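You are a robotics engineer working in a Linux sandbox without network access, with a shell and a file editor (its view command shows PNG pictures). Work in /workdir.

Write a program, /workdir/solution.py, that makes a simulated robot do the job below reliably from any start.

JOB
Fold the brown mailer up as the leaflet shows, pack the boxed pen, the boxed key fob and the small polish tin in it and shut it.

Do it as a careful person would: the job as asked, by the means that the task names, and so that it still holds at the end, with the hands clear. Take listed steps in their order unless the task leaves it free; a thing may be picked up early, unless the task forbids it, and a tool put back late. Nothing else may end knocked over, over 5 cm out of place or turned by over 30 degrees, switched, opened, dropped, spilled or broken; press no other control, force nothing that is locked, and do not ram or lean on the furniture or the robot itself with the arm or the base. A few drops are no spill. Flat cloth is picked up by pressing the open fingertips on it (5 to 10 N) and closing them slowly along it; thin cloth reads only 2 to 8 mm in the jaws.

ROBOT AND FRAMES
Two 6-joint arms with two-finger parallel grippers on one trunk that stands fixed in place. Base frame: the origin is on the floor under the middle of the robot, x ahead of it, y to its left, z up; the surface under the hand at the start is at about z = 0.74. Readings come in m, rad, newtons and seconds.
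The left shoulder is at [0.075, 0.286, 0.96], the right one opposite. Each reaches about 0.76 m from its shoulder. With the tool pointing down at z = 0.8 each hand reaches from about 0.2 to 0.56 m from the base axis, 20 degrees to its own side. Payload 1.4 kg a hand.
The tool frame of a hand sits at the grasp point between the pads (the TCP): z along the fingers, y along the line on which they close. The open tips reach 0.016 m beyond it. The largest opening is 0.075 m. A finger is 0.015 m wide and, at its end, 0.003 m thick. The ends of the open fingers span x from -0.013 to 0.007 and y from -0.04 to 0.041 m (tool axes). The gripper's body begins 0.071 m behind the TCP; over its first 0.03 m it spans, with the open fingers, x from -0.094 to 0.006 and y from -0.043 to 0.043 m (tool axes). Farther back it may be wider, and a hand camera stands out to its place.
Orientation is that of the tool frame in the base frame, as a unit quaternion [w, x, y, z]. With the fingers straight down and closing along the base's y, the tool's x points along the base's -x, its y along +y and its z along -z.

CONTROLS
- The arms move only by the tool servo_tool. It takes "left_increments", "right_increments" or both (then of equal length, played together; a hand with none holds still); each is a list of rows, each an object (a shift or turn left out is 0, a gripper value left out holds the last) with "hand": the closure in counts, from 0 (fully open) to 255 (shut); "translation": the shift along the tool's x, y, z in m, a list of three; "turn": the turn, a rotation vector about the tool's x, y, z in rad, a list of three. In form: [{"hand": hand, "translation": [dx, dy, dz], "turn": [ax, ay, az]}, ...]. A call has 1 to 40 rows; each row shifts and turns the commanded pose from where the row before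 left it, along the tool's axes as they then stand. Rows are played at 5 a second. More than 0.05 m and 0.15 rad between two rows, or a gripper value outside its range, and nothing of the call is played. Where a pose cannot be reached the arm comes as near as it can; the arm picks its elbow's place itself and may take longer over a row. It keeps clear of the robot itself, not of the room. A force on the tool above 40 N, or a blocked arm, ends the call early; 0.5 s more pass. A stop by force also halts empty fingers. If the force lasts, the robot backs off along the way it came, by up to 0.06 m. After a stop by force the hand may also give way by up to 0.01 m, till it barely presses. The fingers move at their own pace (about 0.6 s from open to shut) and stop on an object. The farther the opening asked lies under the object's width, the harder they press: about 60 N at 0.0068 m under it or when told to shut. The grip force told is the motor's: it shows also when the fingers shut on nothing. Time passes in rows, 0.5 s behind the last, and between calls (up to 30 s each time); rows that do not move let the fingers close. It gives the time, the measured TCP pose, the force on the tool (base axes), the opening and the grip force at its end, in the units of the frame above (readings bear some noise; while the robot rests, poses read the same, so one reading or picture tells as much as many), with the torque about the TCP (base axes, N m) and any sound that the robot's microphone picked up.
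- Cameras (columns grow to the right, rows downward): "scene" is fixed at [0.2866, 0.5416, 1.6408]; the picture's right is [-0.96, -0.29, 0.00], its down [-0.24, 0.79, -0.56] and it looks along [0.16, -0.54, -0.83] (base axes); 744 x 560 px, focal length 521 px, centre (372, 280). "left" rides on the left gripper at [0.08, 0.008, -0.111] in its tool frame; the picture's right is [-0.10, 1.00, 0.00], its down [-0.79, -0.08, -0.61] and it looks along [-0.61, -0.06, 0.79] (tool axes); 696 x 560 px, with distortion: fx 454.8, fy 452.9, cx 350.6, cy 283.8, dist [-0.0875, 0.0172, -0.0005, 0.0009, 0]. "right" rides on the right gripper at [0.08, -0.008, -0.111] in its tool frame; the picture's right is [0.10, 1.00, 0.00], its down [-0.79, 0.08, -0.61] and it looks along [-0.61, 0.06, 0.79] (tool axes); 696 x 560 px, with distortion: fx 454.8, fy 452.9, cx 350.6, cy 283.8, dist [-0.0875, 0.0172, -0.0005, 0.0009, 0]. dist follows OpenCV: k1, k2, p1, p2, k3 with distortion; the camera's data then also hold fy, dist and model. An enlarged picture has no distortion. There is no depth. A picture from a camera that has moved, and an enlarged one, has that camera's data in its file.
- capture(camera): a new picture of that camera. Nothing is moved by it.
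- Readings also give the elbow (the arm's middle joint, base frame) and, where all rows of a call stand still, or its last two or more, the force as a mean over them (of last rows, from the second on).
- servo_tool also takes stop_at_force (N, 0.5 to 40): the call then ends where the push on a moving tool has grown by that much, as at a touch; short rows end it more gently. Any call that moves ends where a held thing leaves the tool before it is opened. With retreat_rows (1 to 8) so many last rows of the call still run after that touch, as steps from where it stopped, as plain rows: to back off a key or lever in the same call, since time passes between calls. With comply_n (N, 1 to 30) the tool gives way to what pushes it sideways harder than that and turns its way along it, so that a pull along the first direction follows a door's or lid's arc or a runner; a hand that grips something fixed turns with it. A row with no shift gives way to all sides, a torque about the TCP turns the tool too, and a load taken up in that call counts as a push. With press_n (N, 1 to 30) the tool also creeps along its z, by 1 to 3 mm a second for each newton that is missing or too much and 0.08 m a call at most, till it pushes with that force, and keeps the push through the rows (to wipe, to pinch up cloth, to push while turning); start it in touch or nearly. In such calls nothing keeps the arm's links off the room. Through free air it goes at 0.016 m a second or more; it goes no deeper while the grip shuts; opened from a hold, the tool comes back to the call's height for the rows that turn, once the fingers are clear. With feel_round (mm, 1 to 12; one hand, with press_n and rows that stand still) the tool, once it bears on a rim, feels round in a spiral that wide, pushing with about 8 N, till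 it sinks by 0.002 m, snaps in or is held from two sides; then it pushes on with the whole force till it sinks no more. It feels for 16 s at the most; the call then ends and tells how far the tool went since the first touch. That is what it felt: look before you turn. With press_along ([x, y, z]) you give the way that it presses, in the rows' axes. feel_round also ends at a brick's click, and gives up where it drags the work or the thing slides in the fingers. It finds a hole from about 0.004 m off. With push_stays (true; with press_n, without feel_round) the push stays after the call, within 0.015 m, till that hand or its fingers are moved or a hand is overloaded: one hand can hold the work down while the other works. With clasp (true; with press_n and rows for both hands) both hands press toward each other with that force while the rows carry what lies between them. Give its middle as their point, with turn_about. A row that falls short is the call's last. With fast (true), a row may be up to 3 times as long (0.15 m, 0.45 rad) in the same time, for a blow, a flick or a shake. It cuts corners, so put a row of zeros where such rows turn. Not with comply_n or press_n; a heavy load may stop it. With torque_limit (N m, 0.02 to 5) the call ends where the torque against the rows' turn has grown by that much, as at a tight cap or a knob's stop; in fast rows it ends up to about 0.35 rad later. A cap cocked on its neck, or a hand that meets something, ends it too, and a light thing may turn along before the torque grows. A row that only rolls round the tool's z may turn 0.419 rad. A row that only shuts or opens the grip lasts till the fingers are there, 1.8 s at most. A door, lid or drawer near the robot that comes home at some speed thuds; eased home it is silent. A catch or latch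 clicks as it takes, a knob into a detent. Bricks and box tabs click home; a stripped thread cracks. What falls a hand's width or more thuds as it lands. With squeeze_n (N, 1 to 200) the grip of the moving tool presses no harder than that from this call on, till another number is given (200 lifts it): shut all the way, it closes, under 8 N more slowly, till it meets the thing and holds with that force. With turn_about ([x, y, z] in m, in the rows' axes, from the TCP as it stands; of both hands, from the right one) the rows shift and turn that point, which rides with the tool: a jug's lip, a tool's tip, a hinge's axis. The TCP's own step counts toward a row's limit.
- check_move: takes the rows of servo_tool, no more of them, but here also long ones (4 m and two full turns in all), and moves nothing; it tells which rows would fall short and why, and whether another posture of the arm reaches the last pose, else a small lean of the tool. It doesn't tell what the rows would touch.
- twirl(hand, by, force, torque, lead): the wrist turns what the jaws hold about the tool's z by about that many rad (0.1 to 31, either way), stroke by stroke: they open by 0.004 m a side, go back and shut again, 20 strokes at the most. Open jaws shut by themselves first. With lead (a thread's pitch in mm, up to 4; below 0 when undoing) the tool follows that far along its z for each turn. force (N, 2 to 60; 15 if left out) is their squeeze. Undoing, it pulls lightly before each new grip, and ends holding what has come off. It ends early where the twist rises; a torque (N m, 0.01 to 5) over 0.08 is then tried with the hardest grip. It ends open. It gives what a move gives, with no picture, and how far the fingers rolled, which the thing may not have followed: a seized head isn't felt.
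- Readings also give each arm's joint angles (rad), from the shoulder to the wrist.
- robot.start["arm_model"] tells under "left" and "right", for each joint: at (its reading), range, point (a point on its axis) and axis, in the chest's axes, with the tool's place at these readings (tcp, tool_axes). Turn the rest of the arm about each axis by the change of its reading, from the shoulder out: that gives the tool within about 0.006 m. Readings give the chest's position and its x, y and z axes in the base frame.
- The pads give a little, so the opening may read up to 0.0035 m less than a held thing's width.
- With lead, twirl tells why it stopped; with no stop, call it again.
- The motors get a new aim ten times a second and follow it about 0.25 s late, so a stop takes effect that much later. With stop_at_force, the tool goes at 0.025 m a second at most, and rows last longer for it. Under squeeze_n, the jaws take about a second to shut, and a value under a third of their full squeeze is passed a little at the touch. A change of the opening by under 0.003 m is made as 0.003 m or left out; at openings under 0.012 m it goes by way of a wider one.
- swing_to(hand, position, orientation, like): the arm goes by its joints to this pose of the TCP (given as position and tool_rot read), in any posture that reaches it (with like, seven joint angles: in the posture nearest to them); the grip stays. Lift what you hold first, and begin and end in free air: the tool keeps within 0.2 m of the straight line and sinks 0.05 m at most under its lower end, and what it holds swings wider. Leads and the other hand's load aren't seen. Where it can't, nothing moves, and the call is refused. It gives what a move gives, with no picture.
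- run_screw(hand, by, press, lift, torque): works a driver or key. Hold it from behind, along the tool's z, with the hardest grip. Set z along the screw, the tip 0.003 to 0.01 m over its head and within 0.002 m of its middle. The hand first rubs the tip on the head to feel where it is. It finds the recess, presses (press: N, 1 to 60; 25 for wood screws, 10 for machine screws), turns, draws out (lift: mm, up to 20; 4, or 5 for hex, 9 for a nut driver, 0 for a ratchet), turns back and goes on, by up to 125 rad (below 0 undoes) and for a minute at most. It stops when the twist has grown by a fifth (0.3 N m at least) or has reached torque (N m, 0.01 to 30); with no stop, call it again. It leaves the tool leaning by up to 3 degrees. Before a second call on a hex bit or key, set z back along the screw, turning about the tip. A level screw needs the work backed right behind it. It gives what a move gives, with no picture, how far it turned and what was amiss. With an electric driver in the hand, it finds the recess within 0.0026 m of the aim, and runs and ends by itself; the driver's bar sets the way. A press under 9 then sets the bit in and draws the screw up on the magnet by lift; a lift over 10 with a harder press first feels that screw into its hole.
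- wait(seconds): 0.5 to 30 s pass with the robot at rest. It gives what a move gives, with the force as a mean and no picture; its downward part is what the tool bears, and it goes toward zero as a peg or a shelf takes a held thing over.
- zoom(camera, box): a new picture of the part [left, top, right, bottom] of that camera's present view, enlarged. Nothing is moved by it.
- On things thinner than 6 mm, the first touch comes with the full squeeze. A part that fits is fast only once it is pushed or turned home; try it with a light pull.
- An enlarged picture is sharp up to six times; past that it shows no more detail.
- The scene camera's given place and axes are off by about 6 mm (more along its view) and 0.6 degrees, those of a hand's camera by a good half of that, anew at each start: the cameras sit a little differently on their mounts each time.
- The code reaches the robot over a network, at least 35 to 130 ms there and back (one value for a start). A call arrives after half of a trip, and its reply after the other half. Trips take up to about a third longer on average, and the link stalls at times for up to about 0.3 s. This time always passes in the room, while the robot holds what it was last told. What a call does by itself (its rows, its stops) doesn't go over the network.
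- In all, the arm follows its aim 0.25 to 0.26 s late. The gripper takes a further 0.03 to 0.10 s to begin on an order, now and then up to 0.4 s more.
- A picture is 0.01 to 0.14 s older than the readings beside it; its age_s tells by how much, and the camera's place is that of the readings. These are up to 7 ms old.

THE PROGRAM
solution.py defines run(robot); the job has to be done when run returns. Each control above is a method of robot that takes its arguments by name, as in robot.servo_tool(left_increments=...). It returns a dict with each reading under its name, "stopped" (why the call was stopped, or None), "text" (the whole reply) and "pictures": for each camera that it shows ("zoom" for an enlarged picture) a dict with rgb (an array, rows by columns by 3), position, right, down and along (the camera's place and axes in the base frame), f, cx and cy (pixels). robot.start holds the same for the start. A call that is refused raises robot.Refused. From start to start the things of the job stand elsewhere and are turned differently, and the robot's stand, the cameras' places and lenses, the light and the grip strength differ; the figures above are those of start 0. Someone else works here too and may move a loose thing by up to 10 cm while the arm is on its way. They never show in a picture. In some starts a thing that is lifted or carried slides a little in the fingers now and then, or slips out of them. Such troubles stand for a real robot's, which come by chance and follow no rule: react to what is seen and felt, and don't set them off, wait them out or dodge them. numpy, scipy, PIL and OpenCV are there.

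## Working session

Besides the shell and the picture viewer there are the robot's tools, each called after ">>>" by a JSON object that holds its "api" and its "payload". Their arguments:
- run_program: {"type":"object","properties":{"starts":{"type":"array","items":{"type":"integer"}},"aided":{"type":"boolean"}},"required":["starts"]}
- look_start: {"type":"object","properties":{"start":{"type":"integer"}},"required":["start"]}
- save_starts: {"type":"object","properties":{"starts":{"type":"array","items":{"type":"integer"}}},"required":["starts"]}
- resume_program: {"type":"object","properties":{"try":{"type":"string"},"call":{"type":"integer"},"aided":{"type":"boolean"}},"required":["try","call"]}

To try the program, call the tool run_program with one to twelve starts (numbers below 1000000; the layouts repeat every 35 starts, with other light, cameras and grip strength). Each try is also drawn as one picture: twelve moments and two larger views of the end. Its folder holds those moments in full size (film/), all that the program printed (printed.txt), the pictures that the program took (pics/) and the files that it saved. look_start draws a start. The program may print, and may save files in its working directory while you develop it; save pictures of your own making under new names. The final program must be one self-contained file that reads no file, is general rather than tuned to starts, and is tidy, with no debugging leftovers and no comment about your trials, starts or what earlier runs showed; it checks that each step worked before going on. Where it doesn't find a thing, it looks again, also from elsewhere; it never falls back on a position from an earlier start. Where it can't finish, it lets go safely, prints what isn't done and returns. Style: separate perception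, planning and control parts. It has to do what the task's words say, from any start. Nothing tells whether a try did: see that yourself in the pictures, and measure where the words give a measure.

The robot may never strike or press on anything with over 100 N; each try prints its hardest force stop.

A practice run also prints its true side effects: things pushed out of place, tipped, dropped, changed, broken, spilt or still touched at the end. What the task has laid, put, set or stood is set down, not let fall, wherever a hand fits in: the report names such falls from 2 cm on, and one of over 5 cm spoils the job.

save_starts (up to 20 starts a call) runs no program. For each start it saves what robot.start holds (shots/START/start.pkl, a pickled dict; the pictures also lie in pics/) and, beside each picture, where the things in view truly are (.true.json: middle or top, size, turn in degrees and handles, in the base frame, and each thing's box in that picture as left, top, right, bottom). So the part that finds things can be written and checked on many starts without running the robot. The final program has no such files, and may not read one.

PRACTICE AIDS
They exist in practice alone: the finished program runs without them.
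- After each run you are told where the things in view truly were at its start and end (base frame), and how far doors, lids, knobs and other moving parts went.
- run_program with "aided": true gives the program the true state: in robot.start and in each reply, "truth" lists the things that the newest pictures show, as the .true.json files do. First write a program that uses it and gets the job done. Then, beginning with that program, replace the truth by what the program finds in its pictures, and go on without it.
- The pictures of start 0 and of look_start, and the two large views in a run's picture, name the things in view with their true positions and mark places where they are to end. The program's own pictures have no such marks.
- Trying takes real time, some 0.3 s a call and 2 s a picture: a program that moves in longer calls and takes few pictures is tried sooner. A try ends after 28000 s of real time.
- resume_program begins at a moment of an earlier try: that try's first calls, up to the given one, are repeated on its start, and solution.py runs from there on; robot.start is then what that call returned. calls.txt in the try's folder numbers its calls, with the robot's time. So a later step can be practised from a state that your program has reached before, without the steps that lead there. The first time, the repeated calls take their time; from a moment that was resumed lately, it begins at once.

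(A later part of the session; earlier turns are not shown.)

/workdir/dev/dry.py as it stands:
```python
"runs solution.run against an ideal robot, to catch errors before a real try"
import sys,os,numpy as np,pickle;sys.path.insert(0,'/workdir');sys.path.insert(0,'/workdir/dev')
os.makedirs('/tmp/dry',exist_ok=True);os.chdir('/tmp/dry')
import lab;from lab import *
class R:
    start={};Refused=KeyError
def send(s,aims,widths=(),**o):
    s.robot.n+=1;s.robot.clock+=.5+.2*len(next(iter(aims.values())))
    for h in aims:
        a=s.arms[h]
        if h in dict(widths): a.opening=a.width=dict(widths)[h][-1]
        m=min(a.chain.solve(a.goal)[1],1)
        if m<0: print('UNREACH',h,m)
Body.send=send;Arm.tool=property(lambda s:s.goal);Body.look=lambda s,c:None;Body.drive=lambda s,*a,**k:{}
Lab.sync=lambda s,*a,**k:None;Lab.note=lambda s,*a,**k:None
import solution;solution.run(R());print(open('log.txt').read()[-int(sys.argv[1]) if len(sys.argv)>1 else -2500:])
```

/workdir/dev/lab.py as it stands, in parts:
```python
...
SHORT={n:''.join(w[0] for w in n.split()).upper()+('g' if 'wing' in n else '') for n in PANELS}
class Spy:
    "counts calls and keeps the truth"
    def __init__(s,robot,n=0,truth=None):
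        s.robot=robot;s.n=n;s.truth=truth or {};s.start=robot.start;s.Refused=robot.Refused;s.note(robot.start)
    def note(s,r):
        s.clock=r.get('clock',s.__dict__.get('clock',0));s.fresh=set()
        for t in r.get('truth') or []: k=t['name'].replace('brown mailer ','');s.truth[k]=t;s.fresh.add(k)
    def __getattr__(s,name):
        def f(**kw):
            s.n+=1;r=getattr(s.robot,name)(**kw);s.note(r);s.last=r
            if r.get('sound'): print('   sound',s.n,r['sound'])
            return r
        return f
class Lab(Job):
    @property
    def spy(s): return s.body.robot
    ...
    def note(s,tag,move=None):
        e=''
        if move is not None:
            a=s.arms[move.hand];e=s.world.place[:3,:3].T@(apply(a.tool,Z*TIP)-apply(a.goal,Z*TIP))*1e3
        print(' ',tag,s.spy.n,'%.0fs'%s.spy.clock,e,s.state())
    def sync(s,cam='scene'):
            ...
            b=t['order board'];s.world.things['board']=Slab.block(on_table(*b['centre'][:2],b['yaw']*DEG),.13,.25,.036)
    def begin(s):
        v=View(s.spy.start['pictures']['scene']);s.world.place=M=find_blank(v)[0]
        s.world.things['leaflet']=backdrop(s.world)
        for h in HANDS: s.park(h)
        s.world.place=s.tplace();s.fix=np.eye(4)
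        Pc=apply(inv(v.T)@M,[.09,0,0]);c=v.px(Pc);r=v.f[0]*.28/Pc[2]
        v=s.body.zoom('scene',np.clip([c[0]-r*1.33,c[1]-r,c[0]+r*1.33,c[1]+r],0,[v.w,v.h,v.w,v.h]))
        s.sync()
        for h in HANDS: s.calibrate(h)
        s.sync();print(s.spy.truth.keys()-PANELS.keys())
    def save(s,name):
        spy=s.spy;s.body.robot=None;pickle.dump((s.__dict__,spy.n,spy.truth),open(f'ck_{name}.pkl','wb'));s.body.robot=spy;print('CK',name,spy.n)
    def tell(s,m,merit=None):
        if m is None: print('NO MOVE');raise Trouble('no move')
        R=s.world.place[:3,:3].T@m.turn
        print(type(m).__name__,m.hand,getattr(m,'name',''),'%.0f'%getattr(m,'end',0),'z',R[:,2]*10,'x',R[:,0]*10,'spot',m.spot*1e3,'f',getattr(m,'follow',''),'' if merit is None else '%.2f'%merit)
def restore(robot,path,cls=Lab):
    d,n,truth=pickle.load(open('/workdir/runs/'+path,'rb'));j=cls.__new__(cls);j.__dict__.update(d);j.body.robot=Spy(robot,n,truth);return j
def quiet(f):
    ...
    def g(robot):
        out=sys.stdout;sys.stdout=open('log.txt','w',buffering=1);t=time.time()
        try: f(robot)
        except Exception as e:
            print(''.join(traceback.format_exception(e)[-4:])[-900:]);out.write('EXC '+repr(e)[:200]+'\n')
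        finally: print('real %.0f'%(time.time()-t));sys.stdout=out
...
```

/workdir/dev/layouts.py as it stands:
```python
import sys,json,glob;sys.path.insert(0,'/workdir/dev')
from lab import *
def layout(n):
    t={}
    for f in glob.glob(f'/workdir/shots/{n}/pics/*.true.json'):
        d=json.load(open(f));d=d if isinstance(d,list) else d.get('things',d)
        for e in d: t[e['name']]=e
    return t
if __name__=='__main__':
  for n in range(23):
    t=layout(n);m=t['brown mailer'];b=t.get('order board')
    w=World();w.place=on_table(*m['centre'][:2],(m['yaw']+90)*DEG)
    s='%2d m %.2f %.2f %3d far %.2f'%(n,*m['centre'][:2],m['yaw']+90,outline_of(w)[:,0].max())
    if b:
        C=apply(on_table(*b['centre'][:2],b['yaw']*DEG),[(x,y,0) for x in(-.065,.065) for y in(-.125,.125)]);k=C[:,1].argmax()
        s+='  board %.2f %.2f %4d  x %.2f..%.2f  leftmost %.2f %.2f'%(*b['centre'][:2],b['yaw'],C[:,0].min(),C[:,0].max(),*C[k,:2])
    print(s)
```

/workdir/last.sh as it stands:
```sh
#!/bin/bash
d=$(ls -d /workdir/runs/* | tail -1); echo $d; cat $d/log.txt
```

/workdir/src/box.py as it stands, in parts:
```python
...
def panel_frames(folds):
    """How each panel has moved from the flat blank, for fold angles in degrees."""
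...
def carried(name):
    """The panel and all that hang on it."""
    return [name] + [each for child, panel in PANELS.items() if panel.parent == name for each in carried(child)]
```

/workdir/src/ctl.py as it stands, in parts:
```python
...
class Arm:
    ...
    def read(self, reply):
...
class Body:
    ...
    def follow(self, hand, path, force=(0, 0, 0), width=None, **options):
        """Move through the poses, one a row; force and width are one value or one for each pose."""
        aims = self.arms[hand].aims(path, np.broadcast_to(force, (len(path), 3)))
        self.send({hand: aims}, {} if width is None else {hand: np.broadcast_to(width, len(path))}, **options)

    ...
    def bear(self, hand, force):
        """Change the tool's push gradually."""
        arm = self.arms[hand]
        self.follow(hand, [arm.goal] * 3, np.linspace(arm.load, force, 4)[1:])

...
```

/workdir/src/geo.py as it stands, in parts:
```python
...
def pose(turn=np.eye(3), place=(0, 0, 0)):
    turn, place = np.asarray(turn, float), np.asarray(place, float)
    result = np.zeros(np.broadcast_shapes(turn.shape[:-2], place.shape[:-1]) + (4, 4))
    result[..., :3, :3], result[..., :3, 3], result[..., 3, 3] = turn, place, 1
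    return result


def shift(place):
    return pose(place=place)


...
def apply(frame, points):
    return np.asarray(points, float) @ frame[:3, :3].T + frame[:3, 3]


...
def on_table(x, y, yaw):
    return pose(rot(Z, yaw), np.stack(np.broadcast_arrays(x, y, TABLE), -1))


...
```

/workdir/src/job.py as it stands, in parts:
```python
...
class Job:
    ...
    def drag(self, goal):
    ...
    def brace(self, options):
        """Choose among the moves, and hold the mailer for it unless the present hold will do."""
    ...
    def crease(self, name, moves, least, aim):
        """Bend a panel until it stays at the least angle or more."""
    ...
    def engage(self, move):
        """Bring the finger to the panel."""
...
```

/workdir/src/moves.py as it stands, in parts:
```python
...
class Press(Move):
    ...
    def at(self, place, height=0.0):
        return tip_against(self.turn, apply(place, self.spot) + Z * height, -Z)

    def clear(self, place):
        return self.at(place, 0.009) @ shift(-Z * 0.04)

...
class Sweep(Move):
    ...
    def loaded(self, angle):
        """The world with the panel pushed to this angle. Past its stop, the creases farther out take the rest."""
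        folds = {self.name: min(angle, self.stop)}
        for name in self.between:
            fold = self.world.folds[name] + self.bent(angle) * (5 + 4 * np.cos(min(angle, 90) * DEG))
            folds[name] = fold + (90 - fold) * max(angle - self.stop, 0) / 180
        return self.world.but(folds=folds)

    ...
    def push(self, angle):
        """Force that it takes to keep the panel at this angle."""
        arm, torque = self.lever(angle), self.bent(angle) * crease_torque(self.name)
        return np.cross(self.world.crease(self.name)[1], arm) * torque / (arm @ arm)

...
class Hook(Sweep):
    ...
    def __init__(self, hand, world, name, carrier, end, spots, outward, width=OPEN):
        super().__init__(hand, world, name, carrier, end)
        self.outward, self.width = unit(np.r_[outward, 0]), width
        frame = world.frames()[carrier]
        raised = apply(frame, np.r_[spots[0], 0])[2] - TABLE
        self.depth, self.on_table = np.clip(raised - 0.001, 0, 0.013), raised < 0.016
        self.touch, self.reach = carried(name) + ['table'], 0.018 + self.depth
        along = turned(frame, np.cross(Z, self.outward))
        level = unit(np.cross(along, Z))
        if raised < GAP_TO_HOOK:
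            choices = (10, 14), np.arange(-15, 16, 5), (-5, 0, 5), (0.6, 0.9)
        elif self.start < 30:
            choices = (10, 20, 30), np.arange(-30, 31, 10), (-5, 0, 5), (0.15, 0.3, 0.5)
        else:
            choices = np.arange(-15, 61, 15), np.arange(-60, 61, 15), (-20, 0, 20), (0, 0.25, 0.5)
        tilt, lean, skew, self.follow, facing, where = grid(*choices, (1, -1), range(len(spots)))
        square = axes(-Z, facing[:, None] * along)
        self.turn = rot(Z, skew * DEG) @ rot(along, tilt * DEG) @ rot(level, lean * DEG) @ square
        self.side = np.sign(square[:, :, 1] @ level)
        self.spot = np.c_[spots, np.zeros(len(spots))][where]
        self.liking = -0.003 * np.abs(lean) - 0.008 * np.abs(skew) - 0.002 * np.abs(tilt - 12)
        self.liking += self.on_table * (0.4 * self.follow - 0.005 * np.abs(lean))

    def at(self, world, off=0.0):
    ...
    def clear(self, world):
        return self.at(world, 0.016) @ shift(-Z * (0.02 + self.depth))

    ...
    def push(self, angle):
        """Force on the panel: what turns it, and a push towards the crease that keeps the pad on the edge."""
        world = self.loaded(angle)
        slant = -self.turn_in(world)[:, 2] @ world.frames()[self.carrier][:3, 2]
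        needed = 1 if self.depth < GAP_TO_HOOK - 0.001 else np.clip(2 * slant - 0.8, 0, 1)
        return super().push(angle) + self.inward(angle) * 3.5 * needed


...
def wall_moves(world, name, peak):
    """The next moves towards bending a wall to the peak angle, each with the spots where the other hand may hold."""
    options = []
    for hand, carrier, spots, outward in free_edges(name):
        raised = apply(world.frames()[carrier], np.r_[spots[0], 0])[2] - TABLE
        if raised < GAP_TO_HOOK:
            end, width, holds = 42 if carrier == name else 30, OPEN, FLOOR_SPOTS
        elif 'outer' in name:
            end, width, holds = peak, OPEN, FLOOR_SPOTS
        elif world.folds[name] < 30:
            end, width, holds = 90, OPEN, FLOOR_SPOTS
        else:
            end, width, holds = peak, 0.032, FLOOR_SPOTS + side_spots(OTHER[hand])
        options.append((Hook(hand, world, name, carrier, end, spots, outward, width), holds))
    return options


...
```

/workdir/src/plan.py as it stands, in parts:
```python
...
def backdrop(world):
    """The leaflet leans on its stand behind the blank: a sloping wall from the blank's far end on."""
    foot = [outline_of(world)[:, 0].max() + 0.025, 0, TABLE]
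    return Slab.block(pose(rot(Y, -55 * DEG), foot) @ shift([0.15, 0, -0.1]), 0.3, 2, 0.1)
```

```bash
cd /workdir; cat > solution.py <<'E'
import sys; sys.path.insert(0,'/workdir/dev')
from lab import *
@quiet
def run(robot):
    j=restore(robot,'029_start17/ck_drag.pkl');w=j.world;w.things['leaflet']=backdrop(w.but(on_table(.341,.09,21*DEG)))
    j.crease('back wall',wall_moves,25,85)
    j.drag(on_table(.415,.14,13*DEG));j.sync();j.save('b30')
    j.crease('back wall',wall_moves,80,85);j.save('back')
    j.crease('front wall',wall_moves,80,85);j.save('front')
    for s in HANDS:
        for e in ('back','front'): j.crease(f'{s} {e} ear',ear_moves,75,84);j.save(s+e)
E
python3 dev/dry.py 3000 | cut -c1-130
```

```text
Press right  0 z [ 1.6  1.5 -9.8] x [-6.2  7.8  0.2] spot [-10.  30.   3.] f  1.23
Hook left back wall 30 z [-1.  -2.2 -9.7] x [-3.6  9.2 -1.7] spot [234.5 119.5   0. ] f 0.9 
Press right  0 z [ 3.1  2.9 -9.1] x [-8.7  4.7 -1.5] spot [-30.  30.   3.] f  0.74
Hook left back wall 90 z [ 0.2 -5.2 -8.5] x [-3.6  7.9 -4.9] spot [234.5 119.5   0. ] f 0.5 
Press right  0 z [ 1.6  1.5 -9.8] x [-7.7 -6.1 -2.2] spot [   0. -140.    3.] f  
Press left  0 z [  0.   0. -10.] x [-9.5  3.   0. ] spot [  0. 140.   3.] f  
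CK b30 92
Press right  0 z [ 2.9  3.1 -9.1] x [-6.1  7.9  0.7] spot [ -20. -165.    3.] f  0.51
Hook left back wall 154 z [ 1.7 -6.9 -7.1] x [-1.7  6.9 -7.1] spot [234.5 119.5   0. ] f 0.0 
CK back 105
Press left  0 z [ 1.5 -7.5 -6.4] x [-9.8 -1.7 -0.4] spot [-30. -30.   3.] f  0.68
Hook right front wall 42 z [ 2.6  2.4 -9.4] x [-0.2 -9.7 -2.5] spot [-131.5  -75.     0. ] f 0.6 
Press right  0 z [ 2.8  7.1 -6.4] x [-9.5  1.1 -2.8] spot [-10. -80.   3.] f  0.61
Hook left front wall 90 z [ 5.  -0.  -8.7] x [-0. 10. -0.] spot [-131.5  -40.     0. ] f 0.15 
Press right  0 z [ 1.   4.1 -9.1] x [-9.4  3.4  0.6] spot [  20. -165.    3.] f  0.77
Hook left front wall 154 z [ 2.6 -0.  -9.7] x [-0. 10. -0.] spot [-131.5  -40.     0. ] f 0.0 
CK front 147
Press right  0 z [ 1.   4.1 -9.1] x [ 1.8 -9.  -3.9] spot [ 10. -30.   3.] f  0.53
Push left left back ear 152 z [-0.6 -6.1 -7.9] x [-6.1 -6.   5.2] spot [115. 135.   0.] f 0.3 
CK leftback 162
Push left left front ear 152 z [ 0.9 -3.  -9.5] x [-9.9  1.1 -1.3] spot [-115.  135.    0.] f 0.0 
CK leftfront 170
Press left  0 z [ 2.1 -0.5 -9.8] x [-9.4 -2.9 -1.9] spot [-30.  30.   3.] f  0.46
Push right right back ear 152 z [ 5.6  1.7 -8.1] x [-4.2  9.  -1. ] spot [ 115. -135.    0.] f 0.0 
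CK rightback 185
Push right right front ear 152 z [ 5.2  3.6 -7.7] x [-6.  -4.9 -6.3] spot [-115. -135.    0.] f 0.6 
CK rightfront 193
real 25
```

>>> {"api": "resume_program", "payload": {"try": "runs/029_start17", "call": 50, "aided": true}}

```text
start 17: the program ran to its end; ended at 282 s after 95 calls; force stops 0; side effects: mb box right side is still touched; picture: runs/032_start17/film.png
truly, at the start (base frame, m): brown mailer middle [0.341, 0.09, 0.741], turned -69.0 degrees; boxed pen middle [0.413, -0.265, 0.766], turned -139.0 degrees; brown mailer inside top [0.345, 0.092, 0.743], turned -69.0 degrees; boxed key fob middle [0.37, -0.329, 0.766], turned -139.0 degrees; small polish tin middle [0.29, -0.226, 0.766], turned -139.0 degrees; brown mailer front wall middle [0.251, 0.055, 0.741], turned to 0.0 degrees (shut 90.0, open 0.0); order board middle [0.365, -0.267, 0.749], turned -139.0 degrees; brown mailer right front ear middle [0.299, -0.064, 0.741], turned to -0.0 degrees (shut 90.0, open 0.0); brown mailer right outer wall middle [0.392, -0.039, 0.741], turned to 0.0 degrees (shut 90.0, open 0.0); brown mailer left front ear middle [0.206, 0.174, 0.741], turned to -0.0 degrees (shut 90.0, open 0.0); brown mailer right inner wall middle [0.42, -0.111, 0.741], turned to 0.0 degrees (shut 90.0, open 0.0); brown mailer right wall top middle [0.406, -0.076, 0.741], turned to 0.0 degrees (shut 90.0, open 0.0); brown mailer back wall middle [0.432, 0.125, 0.741], turned to -0.0 degrees (shut 90.0, open 0.0); brown mailer left outer wall middle [0.291, 0.219, 0.741], turned to 0.0 degrees (shut 90.0, open 0.0); brown mailer right back ear middle [0.477, 0.006, 0.741], turned to 0.0 degrees (shut 90.0, open 0.0); brown mailer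 left wall top middle [0.276, 0.256, 0.741], turned to 0.0 degrees (shut 90.0, open 0.0)
truly, at the end (base frame, m): brown mailer middle [0.396, 0.14, 0.742], turned -73.0 degrees; boxed pen middle [0.413, -0.265, 0.766], turned -139.0 degrees; brown mailer inside top [0.4, 0.141, 0.743], turned -73.0 degrees; boxed key fob middle [0.37, -0.329, 0.766], turned -139.0 degrees; small polish tin middle [0.29, -0.226, 0.766], turned -139.0 degrees; brown mailer right wall top middle [0.448, -0.03, 0.741], turned to 0.3 degrees (shut 90.0, open 0.0); brown mailer right outer wall middle [0.437, 0.007, 0.741], turned to -0.0 degrees (shut 90.0, open 0.0); brown mailer right inner wall middle [0.459, -0.066, 0.742], turned to -0.0 degrees (shut 90.0, open 0.0); brown mailer left lid wing middle [0.441, 0.278, 0.87], turned to 1.5 degrees (shut 90.0, open 0.0); brown mailer right front ear middle [0.342, -0.01, 0.742], turned to 1.4 degrees (shut 90.0, open 0.0); brown mailer right back ear middle [0.501, 0.039, 0.774], turned to -0.7 degrees (shut 90.0, open 0.0); brown mailer tuck flap middle [0.482, 0.167, 0.962], turned to -0.2 degrees (shut 90.0, open 0.0); brown mailer right lid wing middle [0.511, 0.052, 0.87], turned to -0.1 degrees (shut 90.0, open 0.0); brown mailer lid middle [0.476, 0.165, 0.87], turned to 10.9 degrees (shut 90.0, open 0.0); brown mailer left back ear middle [0.426, 0.283, 0.774], turned to -0.7 degrees (shut 90.0, open 0.0); brown mailer front wall middle [0.303, 0.112, 0.742], turned to 0.0 degrees (shut 90.0, open 0.0)
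truly, parts that move: brown mailer front wall turns from 90 (shut) to 0 (open) degrees: 0 at the start, 0 to 0 on the way, 0 at the end; brown mailer right front ear turns from 90 (shut) to 0 (open) degrees: -0 at the start, -0 to 1.4 on the way, 1.4 at the end; brown mailer right outer wall turns from 90 (shut) to 0 (open) degrees: 0 at the start, 0 to 1 on the way, -0 at the end; brown mailer left front ear turns from 90 (shut) to 0 (open) degrees: -0 at the start, -0 to -0 on the way, 0 at the end; brown mailer right inner wall turns from 90 (shut) to 0 (open) degrees: 0 at the start, 0 to 0 on the way, -0 at the end; brown mailer right wall top turns from 90 (shut) to 0 (open) degrees: 0 at the start, 0 to 0.3 on the way, 0.3 at the end; brown mailer back wall turns from 90 (shut) to 0 (open) degrees: -0 at the start, -0 to 89.2 on the way, 75.2 at the end; brown mailer left outer wall turns from 90 (shut) to 0 (open) degrees: 0 at the start, 0 to 0 on the way, -0 at the end
EXC Trouble('no way to fold the back wall')
```

```bash
cd /workdir; ./last.sh | cut -c1-140
```

```text
/workdir/runs/032_start17
Press right  0 z [ 1.6  1.5 -9.8] x [-6.2  7.8  0.2] spot [-10.  30.   3.] f  1.23
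Hook left back wall 30 z [-1.  -2.2 -9.7] x [-3.6  9.2 -1.7] spot [234.5 119.5   0. ] f 0.9 
  in 63 138s [1.7 0.8 1.6] (0.366 0.132 0.741 y17 t0) 
  stage 64 141s [-0.2  0.8 -2. ] (0.366 0.132 0.741 y17 t0) BW=26 L=12 LLWg=10
  off 66 145s [-2.2  1.4 -1. ] (0.366 0.132 0.741 y17 t0) BW=5
Press right  0 z [ 2.8  5.4 -7.9] x [-4.1 -6.8 -6.1] spot [-30.  30.   3.] f  0.79
Hook left back wall 90 z [ 0.3 -5.2 -8.5] x [-3.7  7.9 -4.9] spot [234.5 119.5   0. ] f 0.5 
  in 83 168s [5.7 2.5 1.6] (0.366 0.132 0.741 y17 t0) BW=4
  stage 84 170s [ 2.4  2.2 -0.3] (0.366 0.132 0.741 y17 t0) BW=30 L=11 LLWg=7
  stage 85 174s [2.9 3.5 0.2] (0.366 0.132 0.741 y17 t0) BW=57 L=11 LLWg=8
  stage 86 176s [1.8 4.4 1.6] (0.366 0.132 0.741 y17 t0) BW=83 L=10 LLWg=8
  off 88 180s [-1.6  3.3 -0.3] (0.366 0.132 0.741 y17 t0) BW=29
Press right  0 z [ 1.6  1.5 -9.8] x [-7.7 -6.1 -2.2] spot [   0. -140.    3.] f  
Press left  0 z [  0.   0. -10.] x [-9.5  3.   0. ] spot [  0. 140.   3.] f  
CK b30 107
Press right  0 z [ 3.   3.  -9.1] x [-3.6 -8.4 -4. ] spot [-30.  30.   3.] f  0.71
Hook left back wall 90 z [-0.9 -3.7 -9.2] x [ 2.5 -9.1  3.4] spot [234.5 119.5   0. ] f 0.15 
  in 118 229s [-0.7  2.1 -4. ] (0.404 0.140 0.741 y15 t0) BW=30
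  stage 119 232s [-0.5  3.8 -2.6] (0.404 0.140 0.741 y15 t0) BW=64 L=3 LLWg=6
  stage 120 236s [ 1.9  5.4 -3.1] (0.404 0.140 0.741 y15 t0) BW=89 L=5 LLWg=9
  off 122 239s [-0.8  0.7 -0.6] (0.404 0.140 0.741 y15 t0) BW=37
Press right  0 z [ 3.   3.  -9.1] x [-5.9  8.1  0.7] spot [ -20. -165.    3.] f  0.48
Hook left back wall 154 z [-0.  -7.3 -6.8] x [-3.4  6.4 -6.9] spot [234.5 119.5   0. ] f 0.0 
  in 136 265s [-1.   3.3 -3.9] (0.404 0.140 0.742 y15 t0) BW=38
  stage 137 269s [ 1.7  2.2 -1.5] (0.403 0.140 0.743 y15 t1) BW~38 L=4 LLWg=6
  stage 138 272s [2.4 2.8 0.1] (0.396 0.140 0.742 y17 t0) BW~38 L=5 LLWg=5
  stage 139 276s [5.7 0.5 2.6] (0.396 0.140 0.742 y17 t0) BW~38 L=26 LLWg=13 RBE=-6
  settled 141 278s [ 4.7  0.5 -0.1] (0.396 0.140 0.742 y17 t0) BW~38 L=27 LLWg=13 RBE=-8
  off 143 282s [1.  2.4 2.6] (0.396 0.140 0.742 y17 t0) BW~75 L=11
  File "solution.py", line 8, in run
    j.crease('back wall',wall_moves,80,85);j.save('back')
    ~~~~~~~~^^^^^^^^^^^^^^^^^^^^^^^^^^^^^^
  File "/workdir/src/job.py", line 136, in crease
    move = self.brace(moves(self.world, name, peak))
  File "/workdir/src/job.py", line 123, in brace
    raise Trouble(f'no way to fold the {options[0][0].name}')
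geo.Trouble: no way to fold the back wall

real 166
```

```bash
cd /workdir; python3 - <<'E'
def sub(f,a,b):
    s=open(f).read();assert a in s,(f,a);open(f,'w').write(s.replace(a,b))
sub('src/moves.py',"elif world.folds[name] < 30:","elif world.folds[name] < 22:")
sub('src/moves.py',"elif self.start < 30:","elif self.start < 22:")
sub('dev/lab.py',"""            print(''.join(""","""            for j in JOBS[-1:]: j.save('fail')
            print(''.join(""")
sub('dev/lab.py',"j.body.robot=Spy(robot,n,truth);return j","j.body.robot=Spy(robot,n,truth);JOBS.append(j);return j")
sub('dev/lab.py',"class Spy:","JOBS=[]\nclass Spy:")
sub('dev/lab.py',"    def begin(s):\n","    def begin(s):\n        JOBS.append(s)\n")
E
cat > solution.py <<'E'
import sys; sys.path.insert(0,'/workdir/dev')
from lab import *
@quiet
def run(robot):
    j=restore(robot,'032_start17/ck_b30.pkl');w=j.world
    j.crease('back wall',wall_moves,70,80);j.save('back')
    j.crease('front wall',wall_moves,80,87);j.save('front')
    for s in HANDS:
        for e in ('back','front'): j.crease(f'{s} {e} ear',ear_moves,75,84);j.save(s+e)
E
python3 dev/dry.py 300 | cut -c1-130
```

```text
 -9.1] x [-6.3 -7.8  0.5] spot [-20. 125.   3.] f  0.43
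Push right right back ear 152 z [ 4.2  4.2 -8.1] x [ 4.4 -8.7 -2.2] spot [ 115. -135.    0.] f 0.0 
CK rightback 186
Push right right front ear 152 z [ 5.2  3.2 -7.9] x [-6.2 -4.9 -6.1] spot [-115. -135.    0.] f 0.6 
CK rightfront 194
real 16
```

>>> {"api": "resume_program", "payload": {"try": "runs/032_start17", "call": 107, "aided": true}}

```text
start 17: the program ran to its end; ended at 268 s after 34 calls; force stops 0; side effects: mb box right side is still touched; picture: runs/033_start17/film.png
truly, at the start (base frame, m): brown mailer middle [0.341, 0.09, 0.741], turned -69.0 degrees; boxed pen middle [0.413, -0.265, 0.766], turned -139.0 degrees; brown mailer inside top [0.345, 0.092, 0.743], turned -69.0 degrees; boxed key fob middle [0.37, -0.329, 0.766], turned -139.0 degrees; small polish tin middle [0.29, -0.226, 0.766], turned -139.0 degrees; brown mailer front wall middle [0.251, 0.055, 0.741], turned to 0.0 degrees (shut 90.0, open 0.0); order board middle [0.365, -0.267, 0.749], turned -139.0 degrees; brown mailer right front ear middle [0.299, -0.064, 0.741], turned to -0.0 degrees (shut 90.0, open 0.0); brown mailer right outer wall middle [0.392, -0.039, 0.741], turned to 0.0 degrees (shut 90.0, open 0.0); brown mailer left front ear middle [0.206, 0.174, 0.741], turned to -0.0 degrees (shut 90.0, open 0.0); brown mailer right inner wall middle [0.42, -0.111, 0.741], turned to 0.0 degrees (shut 90.0, open 0.0); brown mailer right wall top middle [0.406, -0.076, 0.741], turned to 0.0 degrees (shut 90.0, open 0.0); brown mailer back wall middle [0.432, 0.125, 0.741], turned to -0.0 degrees (shut 90.0, open 0.0); brown mailer left outer wall middle [0.291, 0.219, 0.741], turned to 0.0 degrees (shut 90.0, open 0.0); brown mailer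 right back ear middle [0.477, 0.006, 0.741], turned to 0.0 degrees (shut 90.0, open 0.0); brown mailer left wall top middle [0.276, 0.256, 0.741], turned to 0.0 degrees (shut 90.0, open 0.0)
truly, at the end (base frame, m): brown mailer middle [0.397, 0.14, 0.741], turned -73.0 degrees; boxed pen middle [0.413, -0.265, 0.766], turned -139.0 degrees; brown mailer inside top [0.401, 0.142, 0.743], turned -73.0 degrees; boxed key fob middle [0.37, -0.329, 0.766], turned -139.0 degrees; small polish tin middle [0.29, -0.226, 0.766], turned -139.0 degrees; brown mailer right outer wall middle [0.438, 0.008, 0.741], turned to -0.0 degrees (shut 90.0, open 0.0); brown mailer right wall top middle [0.449, -0.03, 0.741], turned to 0.1 degrees (shut 90.0, open 0.0); brown mailer right inner wall middle [0.46, -0.066, 0.742], turned to -0.0 degrees (shut 90.0, open 0.0); brown mailer left lid wing middle [0.413, 0.269, 0.87], turned to 1.4 degrees (shut 90.0, open 0.0); brown mailer right front ear middle [0.343, -0.01, 0.742], turned to 1.4 degrees (shut 90.0, open 0.0); brown mailer right back ear middle [0.498, 0.038, 0.775], turned to -1.0 degrees (shut 90.0, open 0.0); brown mailer right lid wing middle [0.483, 0.043, 0.87], turned to -0.1 degrees (shut 90.0, open 0.0); brown mailer tuck flap middle [0.425, 0.149, 0.958], turned to -0.2 degrees (shut 90.0, open 0.0); brown mailer left back ear middle [0.423, 0.282, 0.775], turned to -1.0 degrees (shut 90.0, open 0.0); brown mailer lid middle [0.448, 0.156, 0.87], turned to 23.0 degrees (shut 90.0, open 0.0); brown mailer front wall middle [0.304, 0.112, 0.742], turned to 0.0 degrees (shut 90.0, open 0.0)
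truly, parts that move: brown mailer front wall turns from 90 (shut) to 0 (open) degrees: 0 at the start, 0 to 0 on the way, 0 at the end; brown mailer right front ear turns from 90 (shut) to 0 (open) degrees: -0 at the start, -0 to 1.4 on the way, 1.4 at the end; brown mailer right outer wall turns from 90 (shut) to 0 (open) degrees: 0 at the start, 0 to 1.2 on the way, -0 at the end; brown mailer left front ear turns from 90 (shut) to 0 (open) degrees: -0 at the start, -0 to -0 on the way, 0 at the end; brown mailer right inner wall turns from 90 (shut) to 0 (open) degrees: 0 at the start, 0 to 0 on the way, -0 at the end; brown mailer right wall top turns from 90 (shut) to 0 (open) degrees: 0 at the start, 0 to 0.1 on the way, 0.1 at the end; brown mailer back wall turns from 90 (shut) to 0 (open) degrees: -0 at the start, -0 to 83.4 on the way, 68.1 at the end; brown mailer left outer wall turns from 90 (shut) to 0 (open) degrees: 0 at the start, 0 to 0 on the way, 0 at the end
EXC Trouble('no way to fold the back wall')
```

```bash
cd /workdir; ./last.sh | cut -c1-140
```

```text
/workdir/runs/033_start17
Press right  0 z [ 0.5  6.1 -7.9] x [-9.2  3.3  1.9] spot [ -20. -145.    3.] f  0.46
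Hook left back wall 145 z [ 0.2 -7.3 -6.8] x [-3.7  6.3 -6.9] spot [237.2 112.    0. ] f 0.0 
  in 117 226s [-1.1  2.9 -3.4] (0.404 0.140 0.741 y15 t0) BW=30
  stage 118 230s [-0.5  2.7 -4.1] (0.403 0.140 0.744 y15 t1) BW~30 L=4 LLWg=5
  stage 119 234s [ 4.   5.  -2.2] (0.397 0.140 0.744 y17 t1) BW~30 L=5 LLWg=6
  stage 120 237s [5.5 1.4 1. ] (0.397 0.140 0.741 y17 t0) BW~30 L=14 LLWg=8 RBE=-4
  settled 122 239s [3.7 0.1 0.3] (0.397 0.140 0.741 y17 t0) BW~30 L=13 LLWg=8 RBE=-6
  off 124 243s [0.5 4.  2.7] (0.397 0.140 0.741 y17 t0) BW~30
Hook left back wall 165 z [-0.3 -7.1 -7.1] x [ 0.3  7.1 -7.1] spot [234.5 119.5   0. ] f 0.0 
  in 131 250s [-5.   1.3 -5.8] (0.397 0.140 0.741 y17 t0) BW=68
  stage 132 253s [-4.7  2.2 -1. ] (0.397 0.140 0.741 y17 t0) BW~68 LLWg=2
  stage 133 256s [-2.6  2.5 -2.2] (0.397 0.140 0.742 y17 t0) BW~68 L=2 LLWg=2
  stage 134 260s [-1.7  2.4 -1.6] (0.397 0.140 0.741 y17 t0) BW~68 L=7 LLWg=5
  stage 135 263s [13.8  1.9  3.3] (0.397 0.140 0.741 y17 t0) BW~68 L~7 LLWg=13 RBE=-9
  settled 137 264s [ 1.4  0.3 -0.4] (0.397 0.140 0.741 y17 t0) BW~68 L~7 LLWg=10 RBE=-11
  off 139 268s [2.8 3.3 3.4] (0.397 0.140 0.741 y17 t0) BW~68 L=23
CK fail 141
  File "solution.py", line 6, in run
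    j.crease('back wall',wall_moves,70,80);j.save('back')
    ~~~~~~~~^^^^^^^^^^^^^^^^^^^^^^^^^^^^^^
  File "/workdir/src/job.py", line 136, in crease
    move = self.brace(moves(self.world, name, peak))
  File "/workdir/src/job.py", line 123, in brace
    raise Trouble(f'no way to fold the {options[0][0].name}')
geo.Trouble: no way to fold the back wall

real 73
```

```bash
cd /workdir; python3 - <<'E'
def sub(f,a,b):
    s=open(f).read();assert a in s,(f,a);open(f,'w').write(s.replace(a,b))
sub('dev/lab.py',"""        for t in r.get('truth') or []: k=t['name'].replace('brown mailer ','');s.truth[k]=t;s.fresh.add(k)
""","""        for t in r.get('truth') or []: k=t['name'].replace('brown mailer ','');s.truth[k]=t;s.fresh.add(k)
        hid=[n for n in PANELS if n not in s.fresh and n!='floor' and s.fresh&set(carried(n))]
        if hid and 'brown mailer' in s.fresh:
            m=s.truth['brown mailer'];P=pose(rot(Z,(m['yaw']+90)*DEG),np.array(m['centre'])-[0,0,CARD/2]);F={n:s.truth.get(n,{}).get('now',0) for n in PANELS}
            def f(x):
                fr=panel_frames({**F,**dict(zip(hid,x))})
                return np.r_[np.ravel([apply(P@fr[n],MID[n])-s.truth[n]['centre'] for n in s.fresh&PANELS.keys()])*1e3,(x-[F[n] for n in hid])*.01]
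            for n,a in zip(hid,least_squares(f,[F[n]+1. for n in hid]).x): s.truth.setdefault(n,{})['now']=a
""")
sub('dev/lab.py',"JOBS=[]","JOBS=[];MID={n:np.r_[(p.outline.max(0)+p.outline.min(0))/2,CARD/2] for n,p in PANELS.items()}")
E
python3 - <<'E'
import sys;sys.path.insert(0,'/workdir/dev')
from layouts import *
t=layout(17);m=t['brown mailer'];print(m);P=on_table(*m['centre'][:2],(m['yaw']+90)*DEG)
for n in PANELS:
    if 'brown mailer '+n in t: print(n,(apply(inv(P),t['brown mailer '+n]['centre'])-MID[n])*1e3,end='; ')
E
cat > solution.py <<'E'
import sys; sys.path.insert(0,'/workdir/dev')
from lab import *
@quiet
def run(robot):
    j=restore(robot,'033_start17/ck_fail.pkl');w=j.world;j.sync();j.note('start')
    j.crease('front wall',wall_moves,80,87);j.save('front')
    for s in HANDS:
        for e in ('back','front'): j.crease(f'{s} {e} ear',ear_moves,75,84);j.save(s+e)
E
```

```text
{'name': 'brown mailer', 'centre': [0.341, 0.09, 0.741], 'size': [0.206, 0.123, 0.003], 'yaw': -69.0, 'tilt': 0, 'foot_top_z': [0.74, 0.743], 'box': [237, 12, 557, 284]}
front wall [-0.1 -0.4 -0.5]; back wall [ 0.4  0.1 -0.5]; left front ear [ 1.4 -1.5 -0.5]; left outer wall [-0.4 -0.4 -0.5]; left wall top [-1.2  0.7 -0.5]; right front ear [ 3.  -0.4 -0.5]; right back ear [-0.5  1.1 -0.5]; right outer wall [ 1.4  0.1 -0.5]; right wall top [ 1.2 -0.7 -0.5]; right inner wall [ 1.7 -1.  -0.5]; 
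```

>>> {"api": "resume_program", "payload": {"try": "runs/033_start17", "call": 141, "aided": true}}

```text
start 17: the program ran to its end; ended at 400 s after 99 calls; force stops 0; side effects: mb box is still touched; picture: runs/034_start17/film.png
truly, at the start (base frame, m): brown mailer middle [0.341, 0.09, 0.741], turned -69.0 degrees; boxed pen middle [0.413, -0.265, 0.766], turned -139.0 degrees; brown mailer inside top [0.345, 0.092, 0.743], turned -69.0 degrees; boxed key fob middle [0.37, -0.329, 0.766], turned -139.0 degrees; small polish tin middle [0.29, -0.226, 0.766], turned -139.0 degrees; brown mailer front wall middle [0.251, 0.055, 0.741], turned to 0.0 degrees (shut 90.0, open 0.0); order board middle [0.365, -0.267, 0.749], turned -139.0 degrees; brown mailer right front ear middle [0.299, -0.064, 0.741], turned to -0.0 degrees (shut 90.0, open 0.0); brown mailer right outer wall middle [0.392, -0.039, 0.741], turned to 0.0 degrees (shut 90.0, open 0.0); brown mailer left front ear middle [0.206, 0.174, 0.741], turned to -0.0 degrees (shut 90.0, open 0.0); brown mailer right inner wall middle [0.42, -0.111, 0.741], turned to 0.0 degrees (shut 90.0, open 0.0); brown mailer right wall top middle [0.406, -0.076, 0.741], turned to 0.0 degrees (shut 90.0, open 0.0); brown mailer back wall middle [0.432, 0.125, 0.741], turned to -0.0 degrees (shut 90.0, open 0.0); brown mailer left outer wall middle [0.291, 0.219, 0.741], turned to 0.0 degrees (shut 90.0, open 0.0); brown mailer right back ear middle [0.477, 0.006, 0.741], turned to 0.0 degrees (shut 90.0, open 0.0); brown mailer left wall top middle [0.276, 0.256, 0.741], turned to 0.0 degrees (shut 90.0, open 0.0)
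truly, at the end (base frame, m): brown mailer middle [0.409, 0.149, 0.741], turned -68.0 degrees; boxed pen middle [0.413, -0.265, 0.766], turned -139.0 degrees; brown mailer inside top [0.413, 0.15, 0.743], turned -68.0 degrees; boxed key fob middle [0.37, -0.329, 0.766], turned -139.0 degrees; small polish tin middle [0.29, -0.226, 0.766], turned -139.0 degrees; brown mailer front wall middle [0.319, 0.112, 0.742], turned to 0.8 degrees (shut 90.0, open 0.0); brown mailer right front ear middle [0.368, -0.005, 0.743], turned to 1.2 degrees (shut 90.0, open 0.0); brown mailer back wall middle [0.471, 0.174, 0.777], turned to 80.9 degrees (shut 90.0, open 0.0); brown mailer right outer wall middle [0.461, 0.02, 0.742], turned to 0.0 degrees (shut 90.0, open 0.0); brown mailer lid middle [0.463, 0.171, 0.87], turned to 22.7 degrees (shut 90.0, open 0.0); brown mailer right back ear middle [0.519, 0.056, 0.775], turned to -1.0 degrees (shut 90.0, open 0.0); brown mailer left front ear middle [0.272, 0.231, 0.742], turned to 0.0 degrees (shut 90.0, open 0.0); brown mailer right wall top middle [0.476, -0.016, 0.742], turned to 0.1 degrees (shut 90.0, open 0.0); brown mailer left outer wall middle [0.357, 0.278, 0.742], turned to 0.0 degrees (shut 90.0, open 0.0); brown mailer right lid wing middle [0.508, 0.061, 0.87], turned to 0.3 degrees (shut 90.0, open 0.0); brown mailer left back ear middle [0.423, 0.292, 0.775], turned to -1.0 degrees (shut 90.0, open 0.0)
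truly, parts that move: brown mailer front wall turns from 90 (shut) to 0 (open) degrees: 0 at the start, 0 to 1.1 on the way, 0.8 at the end; brown mailer right front ear turns from 90 (shut) to 0 (open) degrees: -0 at the start, -0 to 1.4 on the way, 1.2 at the end; brown mailer right outer wall turns from 90 (shut) to 0 (open) degrees: 0 at the start, 0 to 1.2 on the way, 0 at the end; brown mailer left front ear turns from 90 (shut) to 0 (open) degrees: -0 at the start, -0 to -0 on the way, 0 at the end; brown mailer right inner wall turns from 90 (shut) to 0 (open) degrees: 0 at the start, 0 to 0 on the way, -0 at the end; brown mailer right wall top turns from 90 (shut) to 0 (open) degrees: 0 at the start, 0 to 0.1 on the way, 0.1 at the end; brown mailer back wall turns from 90 (shut) to 0 (open) degrees: -0 at the start, -0 to 115.4 on the way, 80.9 at the end; brown mailer left outer wall turns from 90 (shut) to 0 (open) degrees: 0 at the start, 0 to 0 on the way, 0 at the end
EXC Trouble('the front wall does not stay folded')
```

```bash
cd /workdir; ./last.sh | cut -c1-140
```

```text
/workdir/runs/034_start17
  start 142 268s  (0.397 0.140 0.741 y17 t0) BW~83 L=23
Press left  0 z [ 5.  -5.8 -6.4] x [-8.7 -3.1 -3.9] spot [-30. -30.   3.] f  0.46
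Hook right front wall 42 z [ 2.2  1.9 -9.6] x [-1.3  9.8  1.7] spot [-131.5  -75.     0. ] f 0.6 
  in 155 300s [-1.3  1.   2.9] (0.398 0.141 0.741 y17 t0) BW=83 L=23
  stage 156 302s [33.2  2.9  2.3] (0.399 0.142 0.741 y18 t0) BW=82 L=23
  off 158 306s [-1.1 -1.3 -2.1] (0.399 0.142 0.741 y18 t0) BW=82 L=23
Hook right front wall 42 z [ 2.1  2.8 -9.4] x [-1.5  9.6  2.5] spot [-131.5  -75.     0. ] f 0.6 
  in 167 315s [-2.1 -0.4  2.6] (0.399 0.142 0.741 y18 t0) BW=82 L=23
  stage 168 317s [31.1  1.2  3.3] (0.402 0.144 0.741 y19 t0) BW=82 L=23
  off 170 321s [-1.6 -0.9 -3. ] (0.402 0.144 0.741 y19 t0) BW=82 L=23
Hook right front wall 42 z [ 2.1  2.8 -9.4] x [-1.5  9.6  2.5] spot [-131.5  -75.     0. ] f 0.6 
  in 180 330s [-1.5  0.5  4.1] (0.403 0.144 0.741 y19 t0) BW=82 L=23
  stage 181 332s [25.2 -0.5  2.1] (0.403 0.145 0.741 y20 t0) BW=81 L=23
  off 183 336s [-2.6 -1.2 -4.6] (0.403 0.145 0.741 y20 t0) BW=81 L=23
Hook right front wall 42 z [ 2.1  2.8 -9.4] x [-1.5  9.6  2.5] spot [-131.5  -75.     0. ] f 0.6 
  in 193 346s [-0.1 -0.4  3.7] (0.404 0.145 0.741 y20 t0) BW=81 L=23
  stage 194 348s [30.9  1.1  2.7] (0.405 0.146 0.741 y20 t0) BW=81 L=23
  off 196 352s [-3.6  0.6 -2.9] (0.405 0.146 0.741 y20 t0) BW=81 L=23
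Hook right front wall 42 z [ 2.2  1.9 -9.6] x [-1.3  9.8  1.7] spot [-131.5  -75.     0. ] f 0.6 
  in 207 362s [-1.7 -1.1  2.8] (0.405 0.146 0.741 y20 t0) BW=81 L=23
  stage 208 364s [32.   1.3  2.5] (0.406 0.147 0.741 y21 t0) BW=81 L=23
  off 210 367s [-0.6 -1.3 -1.8] (0.406 0.147 0.741 y21 t0) BW=81 L=23
Hook right front wall 42 z [ 2.2  1.9 -9.6] x [-1.3  9.8  1.7] spot [-131.5  -75.     0. ] f 0.6 
  in 221 378s [ 0.  -0.3  4.6] (0.407 0.147 0.741 y21 t0) BW=81 L=23
  stage 222 380s [31.1  1.1  1.8] (0.407 0.147 0.741 y21 t0) BW=81 L=23
  off 224 383s [-1.  -0.3  0.1] (0.407 0.147 0.741 y21 t0) BW=81 L=23
Hook right front wall 42 z [ 2.2  1.9 -9.6] x [-1.3  9.8  1.7] spot [-131.5  -75.     0. ] f 0.6 
  in 235 394s [-2.3  0.4  2.7] (0.407 0.147 0.741 y21 t0) BW=81 L=23
  stage 236 396s [31.4  0.1  2.6] (0.409 0.149 0.741 y22 t0) BW=81 L=23
  off 238 400s [-1.6 -0.  -1.7] (0.409 0.149 0.741 y22 t0) BW=81 L=23
CK fail 240
  File "/workdir/dev/lab.py", line 73, in g
    try: f(robot)
         ~^^^^^^^
  File "solution.py", line 6, in run
    j.crease('front wall',wall_moves,80,87);j.save('front')
    ~~~~~~~~^^^^^^^^^^^^^^^^^^^^^^^^^^^^^^^
  File "/workdir/src/job.py", line 142, in crease
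    raise Trouble(f'the {name} does not stay folded')
geo.Trouble: the front wall does not stay folded

real 146
```

```bash
cd /workdir; ls runs/034_start17/film runs/034_start17/pics | tr '\n' ' '; cat dev/mont.py
```

```text
runs/034_start17/film: 00_208s.png 01_221s.png 02_246s.png 03_260s.png 04_268s.png 05_284s.png 06_306s.png 07_321s.png 08_352s.png 09_368s.png 10_400s.png 11_400s.png  runs/034_start17/pics: 177_scene.json 177_scene.png 178_scene.json 178_scene.png 197_right.json 197_right.png 198_scene.json 198_scene.png 209_right.json 209_right.png 210_scene.json 210_scene.png 222_right.json 222_right.png 223_scene.json 223_scene.png 235_right.json 235_right.png 236_scene.json 236_scene.png 249_right.json 249_right.png 250_scene.json 250_scene.png 263_right.json 263_right.png 264_scene.json 264_scene.png 277_right.json 277_right.png 278_scene.json 278_scene.png import sys,glob
from PIL import Image,ImageDraw
# usage: mont.py out cols width files...
out,cols,w=sys.argv[1],int(sys.argv[2]),int(sys.argv[3]); fs=sys.argv[4:]
ims=[Image.open(f).convert('RGB') for f in fs]; h=int(w*ims[0].size[1]/ims[0].size[0])
W=Image.new('RGB',(cols*w,((len(ims)+cols-1)//cols)*h))
for k,i in enumerate(ims):
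    i=i.resize((w,h),Image.LANCZOS); ImageDraw.Draw(i).text((3,3),fs[k].split('/')[-1][:-4],fill=(255,255,0)); W.paste(i,((k%cols)*w,(k//cols)*h))
W.save(out)
```

View /workdir/runs/034_start17/film.png

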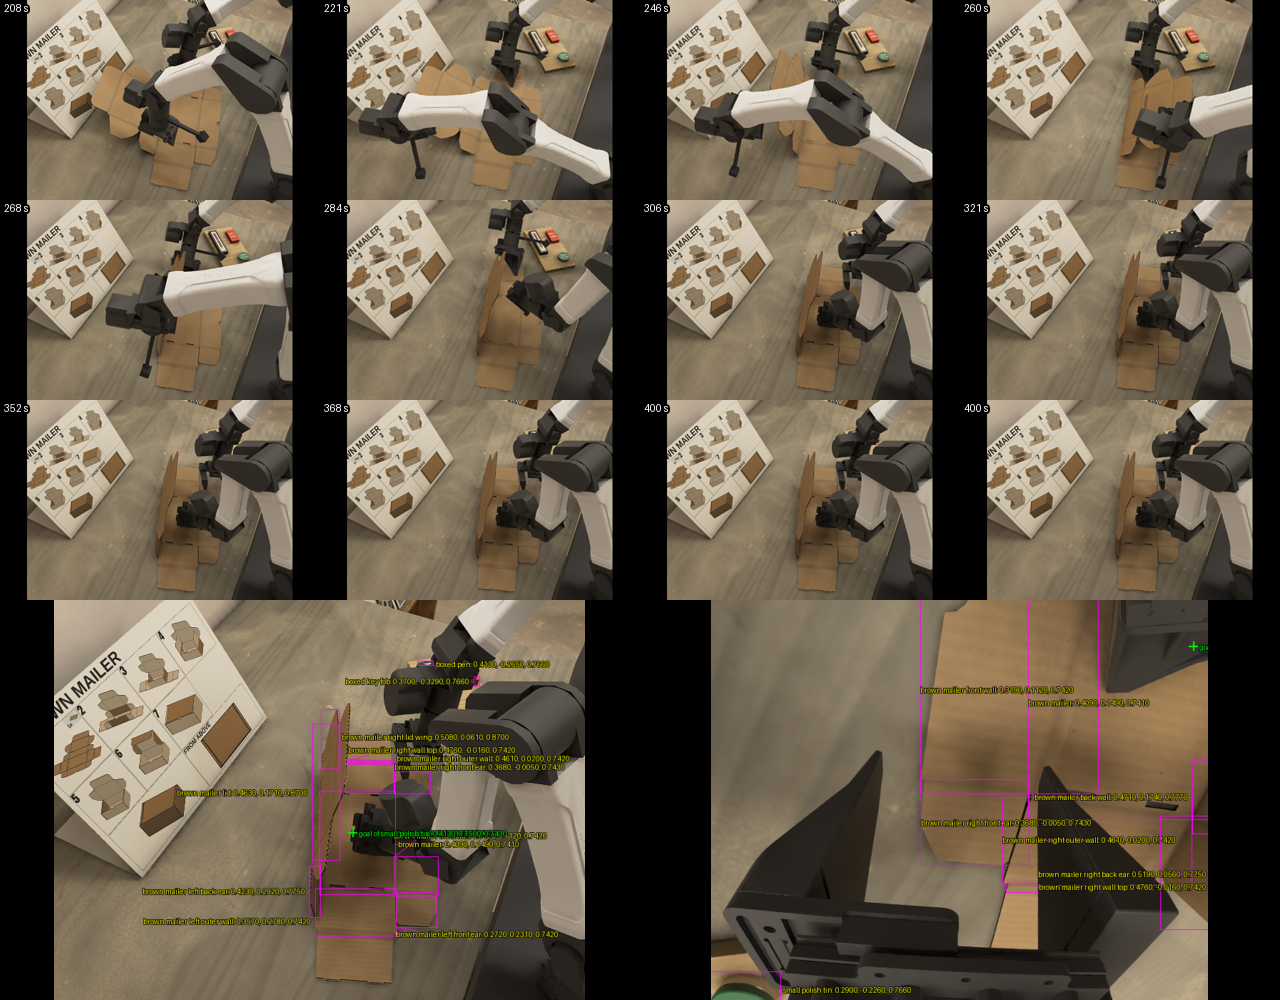

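```bash
cd /workdir; sed -i 's/self.inward(angle) \* 3.5 \* needed/self.inward(angle) * self.preload * needed/; s/    varied = (.turn., .follow., .side., .spot., .liking.)/&\n    preload = 3.5/' src/moves.py; grep -n preload src/moves.py
cat > solution.py <<'E'
import sys; sys.path.insert(0,'/workdir/dev')
from lab import *
@quiet
def run(robot):
    j=restore(robot,'034_start17/ck_fail.pkl');w=j.world;b=j.body
    b.bear('left',-18*Z)
    for P,down in ((3.5,0),(3.5,2),(7,2)):
        j.sync();m=j.brace(wall_moves(w,'front wall',150));m.preload=P;j.tell(m);h=m.hand;a=j.arms[h]
        j.engage(m)
        if down: b.bear(h,m.push(0)-Z*(1+down));j.note('down',m)
        print('tip z',(apply(a.tool,[0,m.side*OPEN/2,TIP])[2]-TABLE)*1e3)
        for ang in (2,4,7,10,14,20,28,36):
            b.follow(h,[m.at(m.loaded(ang))],[m.push(ang)]);e=w.place[:3,:3].T@(apply(a.tool,Z*TIP)-apply(a.goal,Z*TIP))*1e3
            print(ang,e,j.spy.truth['front wall']['now'],j.spy.truth['brown mailer']['centre'],w.place[:3,:3].T@j.spy.last[h+'_force'])
            if e[0]>10: break
        b.bear(h,np.zeros(3));b.go(h,shift(Z*.02)@a.goal,m.clear(w))
    j.save('e')
E
```

```text
152:    preload = 3.5
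200:        return super().push(angle) + self.inward(angle) * self.preload * needed
```

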